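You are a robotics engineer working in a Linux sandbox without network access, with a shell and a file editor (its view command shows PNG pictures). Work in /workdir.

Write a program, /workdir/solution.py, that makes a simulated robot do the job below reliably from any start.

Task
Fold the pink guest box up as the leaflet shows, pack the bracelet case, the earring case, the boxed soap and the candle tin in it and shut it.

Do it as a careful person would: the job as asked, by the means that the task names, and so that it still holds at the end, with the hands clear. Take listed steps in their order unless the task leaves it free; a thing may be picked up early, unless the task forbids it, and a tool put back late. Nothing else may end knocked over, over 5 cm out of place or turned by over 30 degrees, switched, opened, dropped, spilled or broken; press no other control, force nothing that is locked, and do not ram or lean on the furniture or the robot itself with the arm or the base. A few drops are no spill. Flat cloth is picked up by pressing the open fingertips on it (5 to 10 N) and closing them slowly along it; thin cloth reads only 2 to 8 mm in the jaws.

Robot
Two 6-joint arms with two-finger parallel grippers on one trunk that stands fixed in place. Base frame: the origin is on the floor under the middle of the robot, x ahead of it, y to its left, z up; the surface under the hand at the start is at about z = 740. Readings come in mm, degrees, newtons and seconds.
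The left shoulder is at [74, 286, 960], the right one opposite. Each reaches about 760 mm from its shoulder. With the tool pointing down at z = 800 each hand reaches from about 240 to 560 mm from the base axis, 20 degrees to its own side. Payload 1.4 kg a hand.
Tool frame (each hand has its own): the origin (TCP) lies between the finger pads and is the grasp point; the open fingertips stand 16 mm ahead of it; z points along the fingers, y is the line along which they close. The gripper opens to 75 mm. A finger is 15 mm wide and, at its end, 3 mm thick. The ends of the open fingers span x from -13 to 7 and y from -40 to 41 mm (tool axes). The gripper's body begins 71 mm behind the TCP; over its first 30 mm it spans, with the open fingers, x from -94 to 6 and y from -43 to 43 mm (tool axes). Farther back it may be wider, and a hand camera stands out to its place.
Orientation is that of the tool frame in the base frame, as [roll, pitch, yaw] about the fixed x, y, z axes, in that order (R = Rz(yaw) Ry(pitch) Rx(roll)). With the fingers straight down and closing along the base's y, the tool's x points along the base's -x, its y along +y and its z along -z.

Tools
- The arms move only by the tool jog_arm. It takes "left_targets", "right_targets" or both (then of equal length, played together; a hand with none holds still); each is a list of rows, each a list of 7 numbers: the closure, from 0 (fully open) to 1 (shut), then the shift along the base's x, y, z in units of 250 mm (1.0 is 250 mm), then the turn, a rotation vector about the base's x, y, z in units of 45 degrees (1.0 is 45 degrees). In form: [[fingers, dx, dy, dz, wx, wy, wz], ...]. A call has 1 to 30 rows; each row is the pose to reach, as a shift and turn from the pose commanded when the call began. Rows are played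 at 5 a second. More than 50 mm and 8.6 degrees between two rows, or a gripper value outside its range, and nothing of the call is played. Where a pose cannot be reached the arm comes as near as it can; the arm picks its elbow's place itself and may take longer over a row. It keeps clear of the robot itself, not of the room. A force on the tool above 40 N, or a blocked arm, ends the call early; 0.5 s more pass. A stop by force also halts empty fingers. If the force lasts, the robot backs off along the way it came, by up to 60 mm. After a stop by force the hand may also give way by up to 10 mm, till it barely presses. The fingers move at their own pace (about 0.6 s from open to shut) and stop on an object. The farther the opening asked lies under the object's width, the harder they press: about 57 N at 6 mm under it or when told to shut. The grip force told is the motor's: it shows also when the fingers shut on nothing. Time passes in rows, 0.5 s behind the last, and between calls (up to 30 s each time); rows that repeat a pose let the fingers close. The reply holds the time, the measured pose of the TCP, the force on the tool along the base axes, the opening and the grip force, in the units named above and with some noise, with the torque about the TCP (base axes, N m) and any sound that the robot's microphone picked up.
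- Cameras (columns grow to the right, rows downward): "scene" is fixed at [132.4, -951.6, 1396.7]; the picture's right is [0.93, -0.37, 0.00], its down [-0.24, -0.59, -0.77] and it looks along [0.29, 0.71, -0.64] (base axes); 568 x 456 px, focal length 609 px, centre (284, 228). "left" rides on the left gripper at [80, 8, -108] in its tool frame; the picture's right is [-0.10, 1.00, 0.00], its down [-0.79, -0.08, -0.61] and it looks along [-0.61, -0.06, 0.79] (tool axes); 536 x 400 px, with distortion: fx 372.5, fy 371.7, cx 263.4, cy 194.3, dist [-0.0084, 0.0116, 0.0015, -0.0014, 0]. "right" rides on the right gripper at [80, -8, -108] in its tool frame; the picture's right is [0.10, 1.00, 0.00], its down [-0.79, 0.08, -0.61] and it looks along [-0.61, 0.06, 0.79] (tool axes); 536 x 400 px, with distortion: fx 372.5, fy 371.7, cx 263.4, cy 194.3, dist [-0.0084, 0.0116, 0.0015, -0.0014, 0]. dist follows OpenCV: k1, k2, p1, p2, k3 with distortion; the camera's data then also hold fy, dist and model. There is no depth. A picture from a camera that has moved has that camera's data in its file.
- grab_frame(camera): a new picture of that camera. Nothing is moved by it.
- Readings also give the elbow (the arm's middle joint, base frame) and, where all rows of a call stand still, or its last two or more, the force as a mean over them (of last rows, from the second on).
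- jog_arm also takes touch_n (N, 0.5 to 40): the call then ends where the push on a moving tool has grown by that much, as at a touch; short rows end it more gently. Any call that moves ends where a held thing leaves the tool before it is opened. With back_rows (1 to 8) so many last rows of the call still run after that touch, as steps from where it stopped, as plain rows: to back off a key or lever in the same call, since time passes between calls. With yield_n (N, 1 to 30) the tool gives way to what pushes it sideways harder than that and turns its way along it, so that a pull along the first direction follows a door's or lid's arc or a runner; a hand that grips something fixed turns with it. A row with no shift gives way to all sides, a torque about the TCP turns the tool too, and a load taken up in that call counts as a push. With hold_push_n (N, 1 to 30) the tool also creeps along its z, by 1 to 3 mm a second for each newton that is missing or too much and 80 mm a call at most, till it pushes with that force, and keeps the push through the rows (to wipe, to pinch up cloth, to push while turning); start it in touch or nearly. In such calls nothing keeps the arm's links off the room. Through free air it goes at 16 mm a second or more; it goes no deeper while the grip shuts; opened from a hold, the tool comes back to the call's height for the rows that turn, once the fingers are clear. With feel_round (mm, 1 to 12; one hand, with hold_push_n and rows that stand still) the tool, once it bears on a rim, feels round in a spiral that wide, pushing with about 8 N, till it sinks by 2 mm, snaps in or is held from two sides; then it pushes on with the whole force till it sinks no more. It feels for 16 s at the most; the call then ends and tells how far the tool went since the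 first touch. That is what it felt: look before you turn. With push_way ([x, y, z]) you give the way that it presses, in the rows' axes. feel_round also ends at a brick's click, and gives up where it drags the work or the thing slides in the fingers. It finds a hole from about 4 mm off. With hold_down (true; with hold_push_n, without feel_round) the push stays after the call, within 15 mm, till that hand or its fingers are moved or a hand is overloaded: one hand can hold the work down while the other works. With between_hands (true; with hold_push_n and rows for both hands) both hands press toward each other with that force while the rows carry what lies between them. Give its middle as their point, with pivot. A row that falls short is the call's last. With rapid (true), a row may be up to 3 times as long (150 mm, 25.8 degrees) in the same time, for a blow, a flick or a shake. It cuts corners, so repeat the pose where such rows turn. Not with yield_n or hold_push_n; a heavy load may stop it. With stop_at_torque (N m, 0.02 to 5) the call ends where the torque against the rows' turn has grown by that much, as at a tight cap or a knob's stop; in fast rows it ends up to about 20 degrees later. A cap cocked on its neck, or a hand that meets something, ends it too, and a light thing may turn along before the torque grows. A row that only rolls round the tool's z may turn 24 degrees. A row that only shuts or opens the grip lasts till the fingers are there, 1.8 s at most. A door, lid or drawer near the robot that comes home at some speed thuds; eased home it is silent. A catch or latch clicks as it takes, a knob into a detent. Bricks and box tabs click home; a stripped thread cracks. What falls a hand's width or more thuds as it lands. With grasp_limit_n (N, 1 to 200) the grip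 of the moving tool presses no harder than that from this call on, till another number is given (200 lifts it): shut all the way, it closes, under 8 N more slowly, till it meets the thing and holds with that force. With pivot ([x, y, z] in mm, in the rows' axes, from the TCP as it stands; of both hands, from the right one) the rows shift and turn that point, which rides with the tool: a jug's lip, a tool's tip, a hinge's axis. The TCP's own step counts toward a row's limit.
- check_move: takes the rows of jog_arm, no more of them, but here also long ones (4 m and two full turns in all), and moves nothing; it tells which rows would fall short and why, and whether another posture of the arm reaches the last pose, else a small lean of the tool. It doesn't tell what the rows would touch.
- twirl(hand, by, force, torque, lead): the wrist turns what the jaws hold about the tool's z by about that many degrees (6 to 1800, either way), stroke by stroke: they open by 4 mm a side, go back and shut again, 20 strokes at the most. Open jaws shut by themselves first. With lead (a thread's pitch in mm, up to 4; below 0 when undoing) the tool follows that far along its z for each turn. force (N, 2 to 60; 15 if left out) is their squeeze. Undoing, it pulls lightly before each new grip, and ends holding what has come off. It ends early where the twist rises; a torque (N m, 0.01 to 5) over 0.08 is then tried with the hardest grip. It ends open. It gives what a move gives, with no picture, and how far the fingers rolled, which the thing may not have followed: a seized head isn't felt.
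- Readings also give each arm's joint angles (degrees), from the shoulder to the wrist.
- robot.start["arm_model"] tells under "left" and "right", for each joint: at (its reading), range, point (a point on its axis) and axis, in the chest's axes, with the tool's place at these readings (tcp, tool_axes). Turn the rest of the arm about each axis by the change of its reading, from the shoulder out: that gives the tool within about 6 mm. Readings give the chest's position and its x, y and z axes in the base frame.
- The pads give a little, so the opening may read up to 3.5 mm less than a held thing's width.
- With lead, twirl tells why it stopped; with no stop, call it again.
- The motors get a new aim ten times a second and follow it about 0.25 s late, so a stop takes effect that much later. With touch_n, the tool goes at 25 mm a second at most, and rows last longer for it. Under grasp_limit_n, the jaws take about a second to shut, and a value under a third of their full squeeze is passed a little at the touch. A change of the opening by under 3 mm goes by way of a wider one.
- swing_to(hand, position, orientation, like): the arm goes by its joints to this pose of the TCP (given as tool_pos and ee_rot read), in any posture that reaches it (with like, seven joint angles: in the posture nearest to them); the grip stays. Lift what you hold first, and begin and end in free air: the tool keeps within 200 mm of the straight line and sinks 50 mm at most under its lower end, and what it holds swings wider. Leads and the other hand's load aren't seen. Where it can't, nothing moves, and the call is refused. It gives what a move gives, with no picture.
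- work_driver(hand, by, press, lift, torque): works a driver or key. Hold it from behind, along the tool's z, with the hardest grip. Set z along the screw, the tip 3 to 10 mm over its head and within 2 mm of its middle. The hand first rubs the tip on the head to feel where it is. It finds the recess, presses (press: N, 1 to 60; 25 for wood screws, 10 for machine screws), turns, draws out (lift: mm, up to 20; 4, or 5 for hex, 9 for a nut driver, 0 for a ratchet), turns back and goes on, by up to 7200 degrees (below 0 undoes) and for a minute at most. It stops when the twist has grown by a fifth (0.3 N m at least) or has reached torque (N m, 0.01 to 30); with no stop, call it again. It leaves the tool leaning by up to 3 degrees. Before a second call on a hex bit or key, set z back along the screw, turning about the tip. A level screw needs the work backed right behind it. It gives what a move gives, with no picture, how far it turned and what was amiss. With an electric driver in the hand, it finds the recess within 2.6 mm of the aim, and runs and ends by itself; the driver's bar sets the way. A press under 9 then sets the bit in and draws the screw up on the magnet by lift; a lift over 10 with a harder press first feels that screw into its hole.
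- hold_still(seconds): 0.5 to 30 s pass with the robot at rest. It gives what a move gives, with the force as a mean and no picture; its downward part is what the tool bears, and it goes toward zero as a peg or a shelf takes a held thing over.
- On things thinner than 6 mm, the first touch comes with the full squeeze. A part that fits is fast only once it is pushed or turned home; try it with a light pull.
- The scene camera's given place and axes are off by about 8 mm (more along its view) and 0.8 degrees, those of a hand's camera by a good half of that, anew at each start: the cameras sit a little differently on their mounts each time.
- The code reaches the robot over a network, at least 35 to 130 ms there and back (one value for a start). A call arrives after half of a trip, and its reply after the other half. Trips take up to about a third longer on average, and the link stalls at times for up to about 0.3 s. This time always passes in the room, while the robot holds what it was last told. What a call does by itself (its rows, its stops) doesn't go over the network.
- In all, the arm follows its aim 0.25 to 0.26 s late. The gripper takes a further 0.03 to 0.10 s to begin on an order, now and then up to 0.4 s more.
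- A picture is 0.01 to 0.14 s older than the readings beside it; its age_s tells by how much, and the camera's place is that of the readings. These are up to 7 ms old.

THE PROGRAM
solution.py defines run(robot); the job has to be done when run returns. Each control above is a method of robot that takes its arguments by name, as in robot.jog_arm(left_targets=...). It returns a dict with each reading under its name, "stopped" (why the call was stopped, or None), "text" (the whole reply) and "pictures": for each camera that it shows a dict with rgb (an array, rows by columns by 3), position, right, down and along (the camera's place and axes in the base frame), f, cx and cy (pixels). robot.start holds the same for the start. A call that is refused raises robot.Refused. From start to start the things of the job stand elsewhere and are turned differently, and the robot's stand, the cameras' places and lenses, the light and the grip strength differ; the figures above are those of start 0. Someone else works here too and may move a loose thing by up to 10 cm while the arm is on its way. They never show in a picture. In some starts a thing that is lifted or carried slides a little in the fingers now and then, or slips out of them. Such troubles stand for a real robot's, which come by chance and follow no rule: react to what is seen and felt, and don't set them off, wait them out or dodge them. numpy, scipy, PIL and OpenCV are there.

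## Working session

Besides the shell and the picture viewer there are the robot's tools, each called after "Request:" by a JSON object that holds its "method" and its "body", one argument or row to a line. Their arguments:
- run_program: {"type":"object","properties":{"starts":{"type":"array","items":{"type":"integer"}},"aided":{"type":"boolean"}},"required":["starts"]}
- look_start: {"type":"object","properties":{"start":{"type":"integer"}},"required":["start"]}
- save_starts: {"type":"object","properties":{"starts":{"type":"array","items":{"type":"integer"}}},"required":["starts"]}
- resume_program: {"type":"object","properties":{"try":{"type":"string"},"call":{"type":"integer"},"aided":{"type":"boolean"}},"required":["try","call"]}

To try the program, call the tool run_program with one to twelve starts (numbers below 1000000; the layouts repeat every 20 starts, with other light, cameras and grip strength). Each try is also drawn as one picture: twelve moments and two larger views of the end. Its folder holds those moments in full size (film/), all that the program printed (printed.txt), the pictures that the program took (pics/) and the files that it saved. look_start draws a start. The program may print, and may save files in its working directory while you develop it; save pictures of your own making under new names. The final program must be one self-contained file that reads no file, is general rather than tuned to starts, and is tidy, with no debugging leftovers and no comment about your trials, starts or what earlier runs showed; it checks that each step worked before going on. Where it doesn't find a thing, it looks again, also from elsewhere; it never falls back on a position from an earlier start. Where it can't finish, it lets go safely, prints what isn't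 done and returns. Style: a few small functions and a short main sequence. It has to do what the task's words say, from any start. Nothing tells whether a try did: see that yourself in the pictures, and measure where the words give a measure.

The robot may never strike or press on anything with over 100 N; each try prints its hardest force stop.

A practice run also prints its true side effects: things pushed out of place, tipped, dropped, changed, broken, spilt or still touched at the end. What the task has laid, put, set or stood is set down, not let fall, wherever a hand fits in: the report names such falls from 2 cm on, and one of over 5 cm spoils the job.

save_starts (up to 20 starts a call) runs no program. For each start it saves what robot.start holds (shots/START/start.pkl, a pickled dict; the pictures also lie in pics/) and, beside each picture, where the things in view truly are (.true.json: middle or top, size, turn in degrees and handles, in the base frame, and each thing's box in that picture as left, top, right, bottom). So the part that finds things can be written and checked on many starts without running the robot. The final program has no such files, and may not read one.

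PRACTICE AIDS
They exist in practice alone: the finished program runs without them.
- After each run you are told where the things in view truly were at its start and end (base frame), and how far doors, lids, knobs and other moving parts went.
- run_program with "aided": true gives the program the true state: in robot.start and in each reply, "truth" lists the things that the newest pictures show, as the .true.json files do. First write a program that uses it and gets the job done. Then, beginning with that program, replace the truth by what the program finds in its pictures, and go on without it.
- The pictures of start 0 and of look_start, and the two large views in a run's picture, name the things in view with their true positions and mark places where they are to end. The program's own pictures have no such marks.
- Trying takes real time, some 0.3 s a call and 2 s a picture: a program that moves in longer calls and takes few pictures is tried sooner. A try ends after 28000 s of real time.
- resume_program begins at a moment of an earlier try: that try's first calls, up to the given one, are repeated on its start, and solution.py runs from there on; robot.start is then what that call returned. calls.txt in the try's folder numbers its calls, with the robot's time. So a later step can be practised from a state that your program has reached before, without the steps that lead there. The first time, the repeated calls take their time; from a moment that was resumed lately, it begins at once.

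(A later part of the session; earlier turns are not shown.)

```bash
cd /workdir; cat p/e_fold.py p/f_main.py
```

```text
# ---------------------------------------------------------------- folding

KEEPS = .58  # share of its bend that a crease keeps
HALF_ROLLED = {'front': 51., 'ridge': 45., 'inner': 55.}  # how the front wall stands if it is rolled but not locked


def crease(box, name, along):
    """A point on a panel's crease, the level direction away from it, and the panel's length."""
    parent, at, out, outline = PANELS[name]
    R, t = box.frames()[parent]
    length = 51. if name == 'inner' else ((outline - at) @ out).max()
    return R @ (at + abs(np.cross(out, Z)) * along) + t, R @ out, length


def slope(box, name):
    return box.bend[name] + (box.bend['ridge'] + box.bend['front'] if name == 'inner' else 0)


def holds_at(box, spots, swept=BASKET, width=0.):
    """Ways for a hand to press the blank down, on spots given as (x, y toward the hand's own side).

    With open jaws both fingertips bear on it, so that it cannot turn about them."""
    def holds(arm):
        leans = [(tilt, yaw, yaw) for tilt, yaw in product((12, 22, 32, 40), (90, 60, 120))] if width else product(
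            (20, 32, 44), (90, 55), (0, 50, 90))
        aims = [Aim(box.place(x, -y * arm.sign, 0), down(yaw * arm.sign, tilt, toward * arm.sign), width, -(20 + width / 10) * Z)
                for (x, y), (tilt, toward, yaw) in product(spots, leans)]
        return [aim for aim in aims if hand_gap(aim, swept) > 10]
    return holds


def press(robot, arm, hold):
    loose = hold._replace(force=NONE)
    robot.fly(arm, raised(hold, hold.p[2] + 12))
    robot.move(arm, loose._replace(rows=2), hold)


def flick_aims(box, name, along, face, top, push):
    """One fingertip presses inside the crease, the other squeezes the edge, and the hand tilts about the first."""
    at, out, length = crease(box, name, along)
    upright = down(atan2(out[1], out[0]) + face)
    s, edge = -np.sign(upright[:, 1] @ out), length * cos(slope(box, name))
    inside = min(67 - edge, 20)

    def aim(z, tilt, width, force, rows):
        R = turn(np.cross(out, Z) * tilt) @ upright
        return Aim(at - out * inside + Z * z - R[:, 1] * s * width / 2, R, width, -force * Z,
                   s * (width / 2 - 6.5 * (tilt < 0)), rows)

    span = edge + inside
    return [aim(15, -2.5, OPEN, 0, 0), aim(0, -2.5, OPEN, 0, 3), aim(0, -2.5, OPEN, push, 3), aim(0, -2.5, span, push, 3),
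            *[aim(0, tilt, span - tilt / 5, push, 1) for tilt in (top * .27, top * .63, top)],
            aim(0, top * .7, span - 6, push, 2), aim(0, 15, OPEN, push, 3), aim(0, 5, OPEN, 0, 3)]


def flick(robot, arm, aims):
    robot.fly(arm, aims[0])
    robot.move(arm, *aims[1:3])
    robot.shut(arm, 13, aims[3])
    tell(robot, 'edge', arm)
    robot.play(arm, [(q, 0.) for q, _ in robot.trace(arm, aims[3], aims[4:7])], rapid=True)
    robot.wait(1)
    tell(robot, 'held', arm)
    if robot.width(arm) > 32:
        robot.wait(2.5)
    arm.aim = aims[6]._replace(width=robot.width(arm))
    robot.move(arm, aims[7]._replace(width=min(OPEN, arm.aim.width + 4)), *aims[8:])


def lift(robot, name, least, arms, alongs, tops=(33,)):
    """Flicks a flat panel up until it stays so high that a finger can get at its edge."""
    box, push, robot.in_work = robot.box, 18, family(name)
    for tries in range(12):
        if slope(box, name) >= max(least - tries, 12):
            return
        at, out, length = crease(box, name, 0)
        clear(robot, np.array([at + out * (length + d) + np.cross(out, Z) * a for d in (5, 20, 32) for a in range(-35, 36, 10)]))
        plans = [(arm, flick_aims(box, name, -along * arm.sign, face * arm.sign, top, push))
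                 for top, arm, along, face in product(tops, arms, alongs, (90, -90))]
        plans.sort(key=lambda plan: min(plan[0].solve(aim)[1][2] for aim in plan[1][2:7]) < 55)  # a bent elbow is softer
        arm, aims, _ = robot.choose(plans, robot.things(False))
        try:
            flick(robot, arm, aims)
        except HeldUp:
            push = max(push - 2.5, 12)
            robot.free()
        box.bend[name] = max(box.bend[name], 12.)
        see(robot, arm, name)
    raise Failed(f'the {name} would not come up')


def push_aim(at, out, length, angle, R, finger, deep, force, width=OPEN):
    """A fingertip, `finger` mm from the hand's middle along `out`, pushes a panel that stands at an angle."""
    along, normal = out * cos(angle) + Z * sin(angle), Z * cos(angle) - out * sin(angle)
    on_face = np.clip((angle - 70) / 40, 0, 1)
    point = (length * along - deep * Z) * (1 - on_face) + ((length - 10) * along - CARD / 2 * normal) * on_face
    s = np.sign(R[:, 1] @ out)
    return Aim(at - Z * CARD / 2 + point - R[:, 1] * s * finger, R, width,
               force * normal - np.interp(angle, [0, 30, 70, 100], [7, 5, 2, 0]) * along, s * finger, 1)


def sweep_aims(box, name, along, face, top, lean):
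    """The pad of the outer finger pushes a raised panel over, and eases it back."""
    at, out, length = crease(box, name, along)
    yaw, first = atan2(out[1], out[0]), max(14, box.bend[name] - 8)

    def aim(angle, share=1.):
        shove = np.interp(angle, [138, 155], [0, 13]) if 'side' in name else 0
        R = down(yaw + face, np.interp(angle, [100, 155], [0, lean]), yaw + 180)
        pushing = push_aim(at, out, length, angle, R, OPEN / 2, 12, 1 + angle / 26 + shove)
        return pushing._replace(force=pushing.force * share)

    start = aim(first, 0)
    return ([start._replace(p=start.p + out * 11 + Z * 6), start._replace(rows=2), aim(first)._replace(rows=3)]
            + [aim(a) for a in (*np.arange(5, 60, 5), *np.linspace(62, top - 14, int(top / 7) - 10),
                                *np.linspace(top - 10, top, 4)) if a > first]
            + [aim(top * (1 + share) / 2, share) for share in np.linspace(1, 0, 8)])


def sweep(robot, name, alongs, spots, top):
    """Folds a raised panel far over and holds it there, while the other hand holds the blank down."""
    box = robot.box
    plans = [(arm, sweep_aims(box, name, -along * arm.sign, face * arm.sign, top, lean))
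             for lean, arm, along, face in product((0, 12), (robot.right, robot.left), alongs, (90, -90))]
    swept = np.vstack([box.rims(family(name), **{name: bend}) for bend in (90, (90 + top) / 2, top)])
    try:
        arm, aims, hold = robot.choose(plans, robot.things(False), holds_at(box, spots, swept, 44. * ('side' in name)), least=4)
    except NoRoom:
        arm, aims, hold = robot.choose(plans, robot.things(False), holds_at(box, spots, swept))
    note('   sweep', arm.name, aims[0].p - box.at, round(np.degrees(np.arccos(-aims[-8].R[2, 2]))), hold.p - box.at, hold.width)
    robot.park(robot.other(arm))
    robot.fly(arm, aims[0])
    press(robot, robot.other(arm), hold)
    box.bend.update({**dict.fromkeys(family(name), -30.), name: top * KEEPS})
    robot.move(arm, *aims[1:-7])
    tell(robot, 'top', arm)
    robot.wait(4)
    robot.move(arm, *aims[-7:])
    robot.park(robot.other(arm))
    see(robot, arm, *family(name))


def is_set(box, name, top):
    """Whether a crease keeps about as much as it should after being folded to an angle."""
    return box.bend[name] > top * KEEPS - 9


def fold_up(robot, name, alongs, spots, top):
    """Folds a flat panel so far over that it springs back to upright."""
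    for least in (16, 22, 22):
        lift(robot, name, least, (robot.right, robot.left), alongs)
        sweep(robot, name, alongs, spots, top)
        if is_set(robot.box, name, top):
            return
    raise Failed(f'the {name} would not stay up')


def ear_aims(box, name, face, first, top):
    """The jaws pinch an ear from above, turn it far in and bring it back to square."""
    side, end = np.sign(PANELS[name][1][:2])

    def aim(angle, width=0.):
        spin = side * end * angle
        return Aim(box.place(side * 87, end * 88, 34) + turn(Z * spin) @ box.way(0, end * 42, 0),
                   down(box.yaw + face + spin), width, rows=1)

    now = box.bend[name]
    start = aim(now + first, 45.)._replace(p=aim(now).p + box.way(side * 4, 0, 0))
    return ([start] + [aim(a) for a in np.linspace(now + first, top, int((top - now - first) / 7.4) + 2)]
            + [aim(a) for a in np.linspace(top, top * KEEPS, 10)[1:]])


def turn_ear(robot, arm, name, spots, top):
    """Turns an ear in; False if the jaws missed it.  The other hand holds the blank down, and stays if it does so already."""
    box, other, robot.in_work = robot.box, robot.other(arm), [PANELS[name][0], name]
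    plans = [(arm, ear_aims(box, name, face, first, top)) for first, face in product(range(0, 70, 8), (90, -90))]
    try:
        _, aims, hold = robot.choose(plans, holds=None if other.aim.force.any() else holds_at(box, spots), least=9)
    except NoRoom:
        robot.park(other)
        _, aims, hold = robot.choose(plans, holds=holds_at(box, spots))
    if hold:
        robot.fly(arm, robot.highest(arm, aims[0], 90))
        press(robot, other, hold)
    robot.fly(arm, aims[0])
    note('   ear', len(aims), round(heading(aims[0].R @ down())))
    tell(robot, 'at', arm)
    robot.shut(arm, 20, aims[1]._replace(rows=4))
    tell(robot, 'pinch', arm)
    if robot.width(arm) > 1:
        robot.move(arm, *aims[2:-9])
        tell(robot, 'top', arm)
        robot.wait(3.5)
        robot.move(arm, *aims[-9:])
    pinched = robot.width(arm) > 1
    robot.move(arm, *[arm.aim._replace(width=24.)] * 2)
    box.bend[name] = top * KEEPS if pinched else box.bend[name]
    return pinched


def fold_ears(robot, arm, end, spots, top):
    names = [f'{side} {end} ear' for side in ('far', 'near')]
    robot.park(robot.other(arm))
    see(robot, arm, 'far side', 'near side', *names)
    for name, _ in product(names, range(4)):
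        if not is_set(robot.box, name, top) and not turn_ear(robot, arm, name, spots, top):
            see(robot, arm, PANELS[name][0], name)
    robot.park_both(arm)
    if not all(is_set(robot.box, name, top) for name in names):
        raise Failed(f'the {end} ears would not stay in')


def good_place(robot, areas, least, most):
    """The box as it should lie: square, in one of some areas, and from least to most mm ahead of where it first lay."""
    box, B = robot.box, robot.right.to_world()[0]
    here = robot.in_base(robot.right)[:2]
    first = here - X[:2] * (box.at @ B[:, 0])
    ranges = [(vec(max(x0, first[0] + least), y0), vec(min(x1, first[0] + most), y1)) for x0, x1, y0, y1 in areas]
    goals = [(np.clip(first, low + 4, np.maximum(low, high - 4)), max(low[0] - high[0], 0)) for low, high in ranges]
    goal, _ = min(goals, key=lambda goal: norm((goal[0] - first) * (1, 1.5)) + 20 * goal[1])
    if norm(goal - here) < 6 or any(((low - 3 < here) & (here < high + 3)).all() for low, high in ranges):
        goal = here
    return box.varied((*(box.at[:2] + B[:2, :2] @ (goal - here)), np.clip(0, heading(B) - 3, heading(B) + 3)), ())


def bring(robot, areas, least=-100, most=100):
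    """Slides the box by a standing side to a good place."""
    box = robot.box
    for tries in range(4):
        goal = good_place(robot, areas, least, most)
        shift, sides = goal.at - box.at, [name for name in ('far side', 'near side') if box.bend[name] > 60]
        if not sides or norm(shift) < 1 and abs(goal.yaw - box.yaw) < 3 + tries:
            return
        note('bring', robot.in_base(robot.right)[:2], shift, round(goal.yaw - box.yaw))
        clear(robot, np.vstack([box.rims() + (goal.rims() - box.rims()) * k for k in np.linspace(.2, 1, 8)]))
        goal.at = goal.at + shift * 4 / (norm(shift) + 4)
        plans = [(arm, [Aim(state.place(np.sign(PANELS[side][1][0]) * 88, y, 18), down(state.yaw + face), 36.) for state in (box, goal)])
                 for arm, y, side, face in product((robot.right, robot.left), (-55, -20, 20), sides, (90, -90))]
        arm, (start, end), _ = robot.choose(plans)
        robot.fly(arm, start)
        robot.shut(arm, 20)
        robot.move(arm, end._replace(width=0.), end._replace(width=0., rows=1), end._replace(rows=2), pace=8)
        box.at, box.yaw = box.at + shift, goal.yaw
        see(robot, arm, *sides)


def lift_inner_wall(robot, least):
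    lift(robot, 'inner', least, (robot.left, robot.right), (-8, 8), (42, 37, 33))


def roll_aims(box, x, face):
    """One fingertip rolls the inner wall up and over while the other stands the front wall up; then they squeeze."""
    out, hinge, first = box.way(0, 1, 0), box.place(x, 91.6, 0), box.bend['ridge'] + box.bend['inner'] - 3
    # bend of the front wall and of the roll, tilt and opening of the hand, force on the inner and on the front wall
    if box.bend['front'] < 25:
        first = np.clip(first, 12, 24)
        stages = [(0, first, 0, 0, .6, 0), (6, 36, 3, 0, 1, 0), (14, 48, 12, 0, 1.3, 0), (24, 58, 25, 0, 1.7, 0),
                  (35, 66, 38, 25, 2.5, 0), (50, 66, 44, 58, 2, 0), (68, 60, 44, 57, 1.2, 1.2), (81, 58, 44, 56, 1, 2),
                  (82, 80, 30, 54, 2, 1)]
    else:
        stages = [(box.bend['front'], first - 12, 28, 70, 0, 0), (box.bend['front'], first, 28, 66, 1, 0),
                  (70, max(first, 85), 22, 56, 2, 1.2)]
    stages, aims = np.array(stages + [(83, 105, 8, 52, 4, 1), (85, 132, 0, 42, 5, 3), (88, 160, 0, 24, 5, 5)]), []
    for k in np.arange(0, len(stages) - .9, 1 / 3):
        wall, roll, tilt, width, inner, front = (np.interp(k, range(len(stages)), column) for column in stages.T)
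        R, finger = down(box.yaw + face, tilt, box.yaw - 90), -width / 2 - np.interp(wall + roll, [15, 162, 217], [4, 2, 0])
        ridge = hinge + 53 * (out * cos(wall) + Z * sin(wall)) + 6.7 * (out * cos(wall + roll / 2) + Z * sin(wall + roll / 2))
        aim = push_aim(ridge, out, 52, wall + roll, R, finger, 10, inner, width)
        aims.append(aim._replace(force=aim.force * (.6 if wall < 35 else 1) + front * (Z * cos(wall) - out * sin(wall))))
    start = aims[0]._replace(force=NONE)
    return [start._replace(p=start.p + out * 8 * (start.width == 0)), start, aims[0]._replace(rows=2)] + aims


def lock_front(robot, arm, x):
    """Squeezes the double wall at its foot and drags the tabs down into their slots."""
    def aim(y, z, width, push, rows):
        return Aim(robot.box.place(x, y, z), arm.aim.R, width, -push * Z, rows=rows)

    robot.move(arm, aim(79, 5, 28, 3, 5), aim(79, 0, 28, 10, 5))
    for squeeze, rise in ((8, 20), (10, 15), (10, 11), (12, 15)):
        robot.move(arm, aim(80, rise + 2, 28, 0, 6))
        robot.shut(arm, 200, aim(88, rise, 0, 0, 4))
        tell(robot, 'shut', arm)
        robot.shut(arm, squeeze, aim(88, rise, 0, 0, 5), aim(88, 2, 0, 20, 12))
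        tell(robot, 'down', arm)
        robot.shut(arm, squeeze, aim(88, 4, 0, 0, 4))
        if robot.clicks >= 2:
            return


def roll_front(robot):
    box, arm, robot.clicks = robot.box, robot.left, 0
    if box.bend['front'] < 25:
        box.bend.update(front=0., ridge=0.)
        see(robot, arm, 'inner')
        lift_inner_wall(robot, 12)
    plans = [(arm, roll_aims(box, x, face)) for x, face in product((-15, 10), (0, 180))]
    _, aims, hold = robot.choose(plans, robot.things(False), holds_at(box, [(-15, 55), (-15, 40), (-15, 70)]))
    robot.park(robot.right)
    robot.fly(arm, aims[0])
    press(robot, robot.right, hold)
    box.bend.update(HALF_ROLLED)
    robot.in_work = ['front', 'inner']
    try:
        robot.move(arm, *aims[1:])
        tell(robot, 'rolled', arm)
        lock_front(robot, arm, (aims[-1].p - box.at) @ box.way(1, 0, 0))
    finally:
        robot.move(arm, arm.aim._replace(width=OPEN, force=NONE, rows=4))
    if not robot.clicks:
        raise Failed('the tabs did not click home')


def fold_front(robot):
    """Rolls the front wall over the ears, locks it and presses its top down."""
    box, arm = robot.box, robot.left
    if box.bend['front']:
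        see(robot, arm, 'front', 'inner')
    if box.bend['front'] < 76:
        roll_front(robot)
    box.bend.update(front=90., ridge=90., inner=90.)
    ridge = Aim(box.place(0, 86, 54), down(box.yaw - 90), 0.)
    robot.park(robot.right)
    press(robot, arm, ridge._replace(force=-25 * Z))
    robot.move(arm, ridge._replace(rows=4))
    see(robot, arm, 'front')
    if box.bend['front'] < 76:
        box.bend.update(HALF_ROLLED)
        raise Failed('the front wall did not lock')


def raise_aims(box, side, lean):
    """The jaws pinch a wing lightly, as a pivot, and swing the lid up until the back wall stands."""
    def aim(k, width=0.):
        R = down(box.yaw + 90, lean * (2 * k - 1), box.yaw - 90)
        return Aim(box.point('lid', side * 82.2, -255, 34, back=88 * k, lid=-6 * k) + R[:, 2] * 12, R, width)

    return [aim(0, 36.)] + [aim(k) for k in np.linspace(0, 1, 13)]


def front_aim(box, y, z, force=NONE, lean=22):
    """The closed fingertips over the middle of the front wall, the hand leaning away from the lid."""
    return Aim(box.place(0, y, z), down(box.yaw, lean, box.yaw - 90), 0., force)


def raise_lid(robot):
    box, arm, robot.in_work = robot.box, robot.right, ['back', 'lid']
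    plans = [(arm, raise_aims(box, side, lean)) for lean, side in product((15, 8), (1, -1))]
    _, aims, hold = robot.choose(plans, holds=lambda _: [front_aim(box, 88, 54, -14 * Z, 32)])
    robot.fly(arm, aims[0])
    press(robot, robot.left, hold)
    robot.shut(arm, 12)
    robot.move(arm, *aims[2:-1], aims[-1]._replace(force=box.way(0, 2, 0)))
    tell(robot, 'up', arm)
    robot.wait(3.5)
    robot.move(arm, *aims[-2:6:-1], aims[7]._replace(width=30., rows=5))
    tell(robot, 'rest', arm)
    box.bend.update(back=32., lid=0.)
    robot.park(robot.left)
    see(robot, arm, 'back', 'lid')
    if box.bend['back'] + box.bend['lid'] < 18:
        raise Failed('the back wall would not stay up')


def lid_aim(box, slope, press=0., lean=48):
    """The closed fingertips come under the end of the lid, slide toward its hinge and push it over."""
    lid = np.interp(slope, [50, 70, 88, 102, 124, 180], [0, 8, 14, 20, 34, 90])
    reach = np.interp(slope, [62, 86, 135, 157], [150, 55, 55, 90])
    R = down(box.yaw, np.interp(slope, [40, 70, 86, 120], [lean, 48, 48, 40]), box.yaw + 90)
    under = box.point('lid', 0, -318, -7, back=slope - lid, lid=lid) + R[:, 2] * 25
    on_face = box.point('lid', 0, -145 - reach, -5, back=slope - lid, lid=lid)
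    share = np.clip((slope - 50) / 12, 0, 1)
    force = np.interp(slope, [45, 90, 135, 157], [0, 1.5, 3, 2]) + press
    return Aim(under + (on_face - under) * share, R, 0., box.way(0, sin(slope), cos(slope)) * force)


def lift_aims(box, lean):
    """The hand comes down behind the lid and lifts it until it is about upright."""
    first = box.bend['back'] + box.bend['lid']
    start = lid_aim(box, first - 6, lean=lean)._replace(force=NONE)
    behind = start._replace(p=start.p - box.way(0, 45, -15))
    above = raised(behind, box.rims()[:, 2].max() + 25)._replace(R=down(box.yaw, 10, box.yaw + 90))
    return [above, behind, start] + [lid_aim(box, a, lean=lean) for a in np.arange(first, 90, 6)]


def tuck_flap(robot):
    """The left fingertip bends the flap in behind the front wall while the right hand presses the lid down."""
    box, left, right = robot.box, robot.left, robot.right
    robot.move(left, front_aim(box, 88, 54, lean=32), front_aim(box, 88, 66, lean=30),
               front_aim(box, 77, 65, box.way(0, -3, 0)), pace=6)
    tell(robot, 'guide', left)
    robot.move(right, lid_aim(box, 160, 2), lid_aim(box, 166, 6), lid_aim(box, 170, 11), pace=4)
    tell(robot, 'tuck', right)
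    robot.move(left, front_aim(box, 104, 70))
    robot.move(right, lid_aim(box, 180, 12), pace=5)
    tell(robot, 'lid', right)
    robot.move(left, *(front_aim(box, *spot) for spot in ((104, 95), (68, 95), (68, 56), (68, 56, -14 * Z))))
    tell(robot, 'shut', left)
    robot.wait(4)
    robot.move(right, lid_aim(box, 178, -2), robot.highest(right, lid_aim(box, 180), 120))
    robot.move(left, front_aim(box, 68, 56), front_aim(box, 68, 120))


def shut_lid(robot):
    """The right hand pushes the lid over while the left one holds the box."""
    box, left, right, robot.in_work = robot.box, robot.left, robot.right, ['back', 'lid']
    see(robot, right, 'back', 'lid')
    if box.bend['back'] + box.bend['lid'] < 18:
        raise_lid(robot)
    first = box.bend['back'] + box.bend['lid']
    _, aims, _ = robot.choose([(right, lift_aims(box, lean)) for lean in (48, 41, 34, 28)], enough=14)
    robot.fly(right, aims[0])
    press(robot, left, front_aim(box, 88, 54, -14 * Z, 32))
    robot.move(right, *aims[1:])
    tell(robot, 'up', right)
    box.bend.update(back=55., lid=50.)
    robot.move(right, *[lid_aim(box, a) for a in np.arange(92, 153, 6) if a > min(first, 150)], pace=7)
    tell(robot, 'over', right)
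    tuck_flap(robot)
    box.bend.update(dict.fromkeys(family('back'), 90.))
    robot.park(right)
    see(robot, left, 'back', 'lid')
    robot.park(left)
    if box.bend['back'] + box.bend['lid'] < 174:
        raise Failed('the lid did not stay shut')


# ---------------------------------------------------------------- the job

# Areas (x from, to, y from, to) for the middle of the box, within which the arms reach it well.
FRONT = [(338, 352, -85, 60), (338, 382, -45, 60), (338, 402, -10, 60), (338, 420, 15, 60)]
FAR = [(338, 352, -130, 60), (338, 380, -90, 60), FRONT[2]]
NEAR = [(378, 382, -90, 60), (378, 405, -45, 60), (378, 420, -10, 60)]
MIDDLE = [(380, 392, -15, 15)]


def get_ready(robot):
    """Finds the blank, calibrates the arms on it and finds the items."""
    if robot.right.card is None:
        TAG[0] = 'find'
        find_blank(robot)
        set_true_base(robot)
        robot.park_both(robot.left)
        for arm in (robot.left, robot.right):
            TAG[0] = 'cal'
            calibrate(robot, arm)
            robot.park(arm)


def fold_sides(robot):
    box, sides = robot.box, [('near side', NEAR), ('far side', FAR)]
    for name, areas in sides[::1 if robot.in_base(robot.right)[0] > 385 else -1]:
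        if not is_set(box, name, 155):
            bring(robot, areas)
            fold_up(robot, name, (66, 75, 50, 20, -10), [(0, 82), (20, 82), (0, 110), (20, 125), (55, 95)], 155)


def fold_back_ears(robot):
    bring(robot, FRONT)
    fold_ears(robot, robot.right, 'back', [(0, 82), (0, 110)], 158)


def fold_front_ears(robot):
    bring(robot, FRONT)
    lift_inner_wall(robot, 17)
    bring(robot, FRONT)
    fold_ears(robot, robot.left, 'front', [(-15, 55), (-15, 120)], 151)


def fold_wings_and_flap(robot):
    wings = [('far wing', 336, -100, 58, 160), ('near wing', 378, -68, 100, 160)][::1 if robot.box.at[0] < 58 else -1]
    for name, nearest, least, most, top in wings + [('flap', 380, -100, 100, 115)]:
        if not is_set(robot.box, name, top):
            bring(robot, [(nearest, 420, -36, 60)], least, most)
            fold_up(robot, name, (0, 20, -20), [(0, -50), (0, -25), (0, 0)], top)


def pack_all(robot):
    for item in robot.items:
        pack(robot, item)


STEPS = [('finding the blank', get_ready),
         ('finding the items', find_items),
         ('folding the sides', fold_sides),
         ('folding the back ears', fold_back_ears),
         ('folding the front ears', fold_front_ears),
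         ('locking the front wall', fold_front),
         ('folding the wings and the flap', fold_wings_and_flap),
         ('raising the back wall', raise_lid),
         ('packing the items', pack_all),
         ('shutting the lid', shut_lid)]


def recover(robot, trouble):
    """Frees the hands and looks afresh."""
    note('RETRY', repr(trouble), [f.name for f in traceback.extract_tb(trouble.__traceback__)])
    tell(robot, 'retry')
    robot.free()
    if robot.right.card is not None:
        robot.park_both(robot.left)
        see(robot, robot.nearer(robot.box.rims(robot.in_work or ['floor']).mean(0)), *robot.in_work)
        find_items(robot)
        if isinstance(trouble, NoRoom):
            bring(robot, MIDDLE)


def attempt(robot, step):
    """Does a step, and tries again where it fails.  Gives the last trouble if it stays undone."""
    trouble, robot.in_work = None, []
    for _ in range(5):
        try:
            if trouble:
                recover(robot, trouble)
            step(robot)
            keep(robot, step.__name__)
            return None
        except Failed as error:
            trouble = error
    return trouble


def run(link):
    robot = Robot(link)
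    for number, (_, step) in enumerate(STEPS):
        trouble = attempt(robot, step)
        if trouble:
            robot.free()
            print(f'Stopped, since {trouble}.  Not done:', '; '.join(what for what, _ in STEPS[number:]))
            return
```

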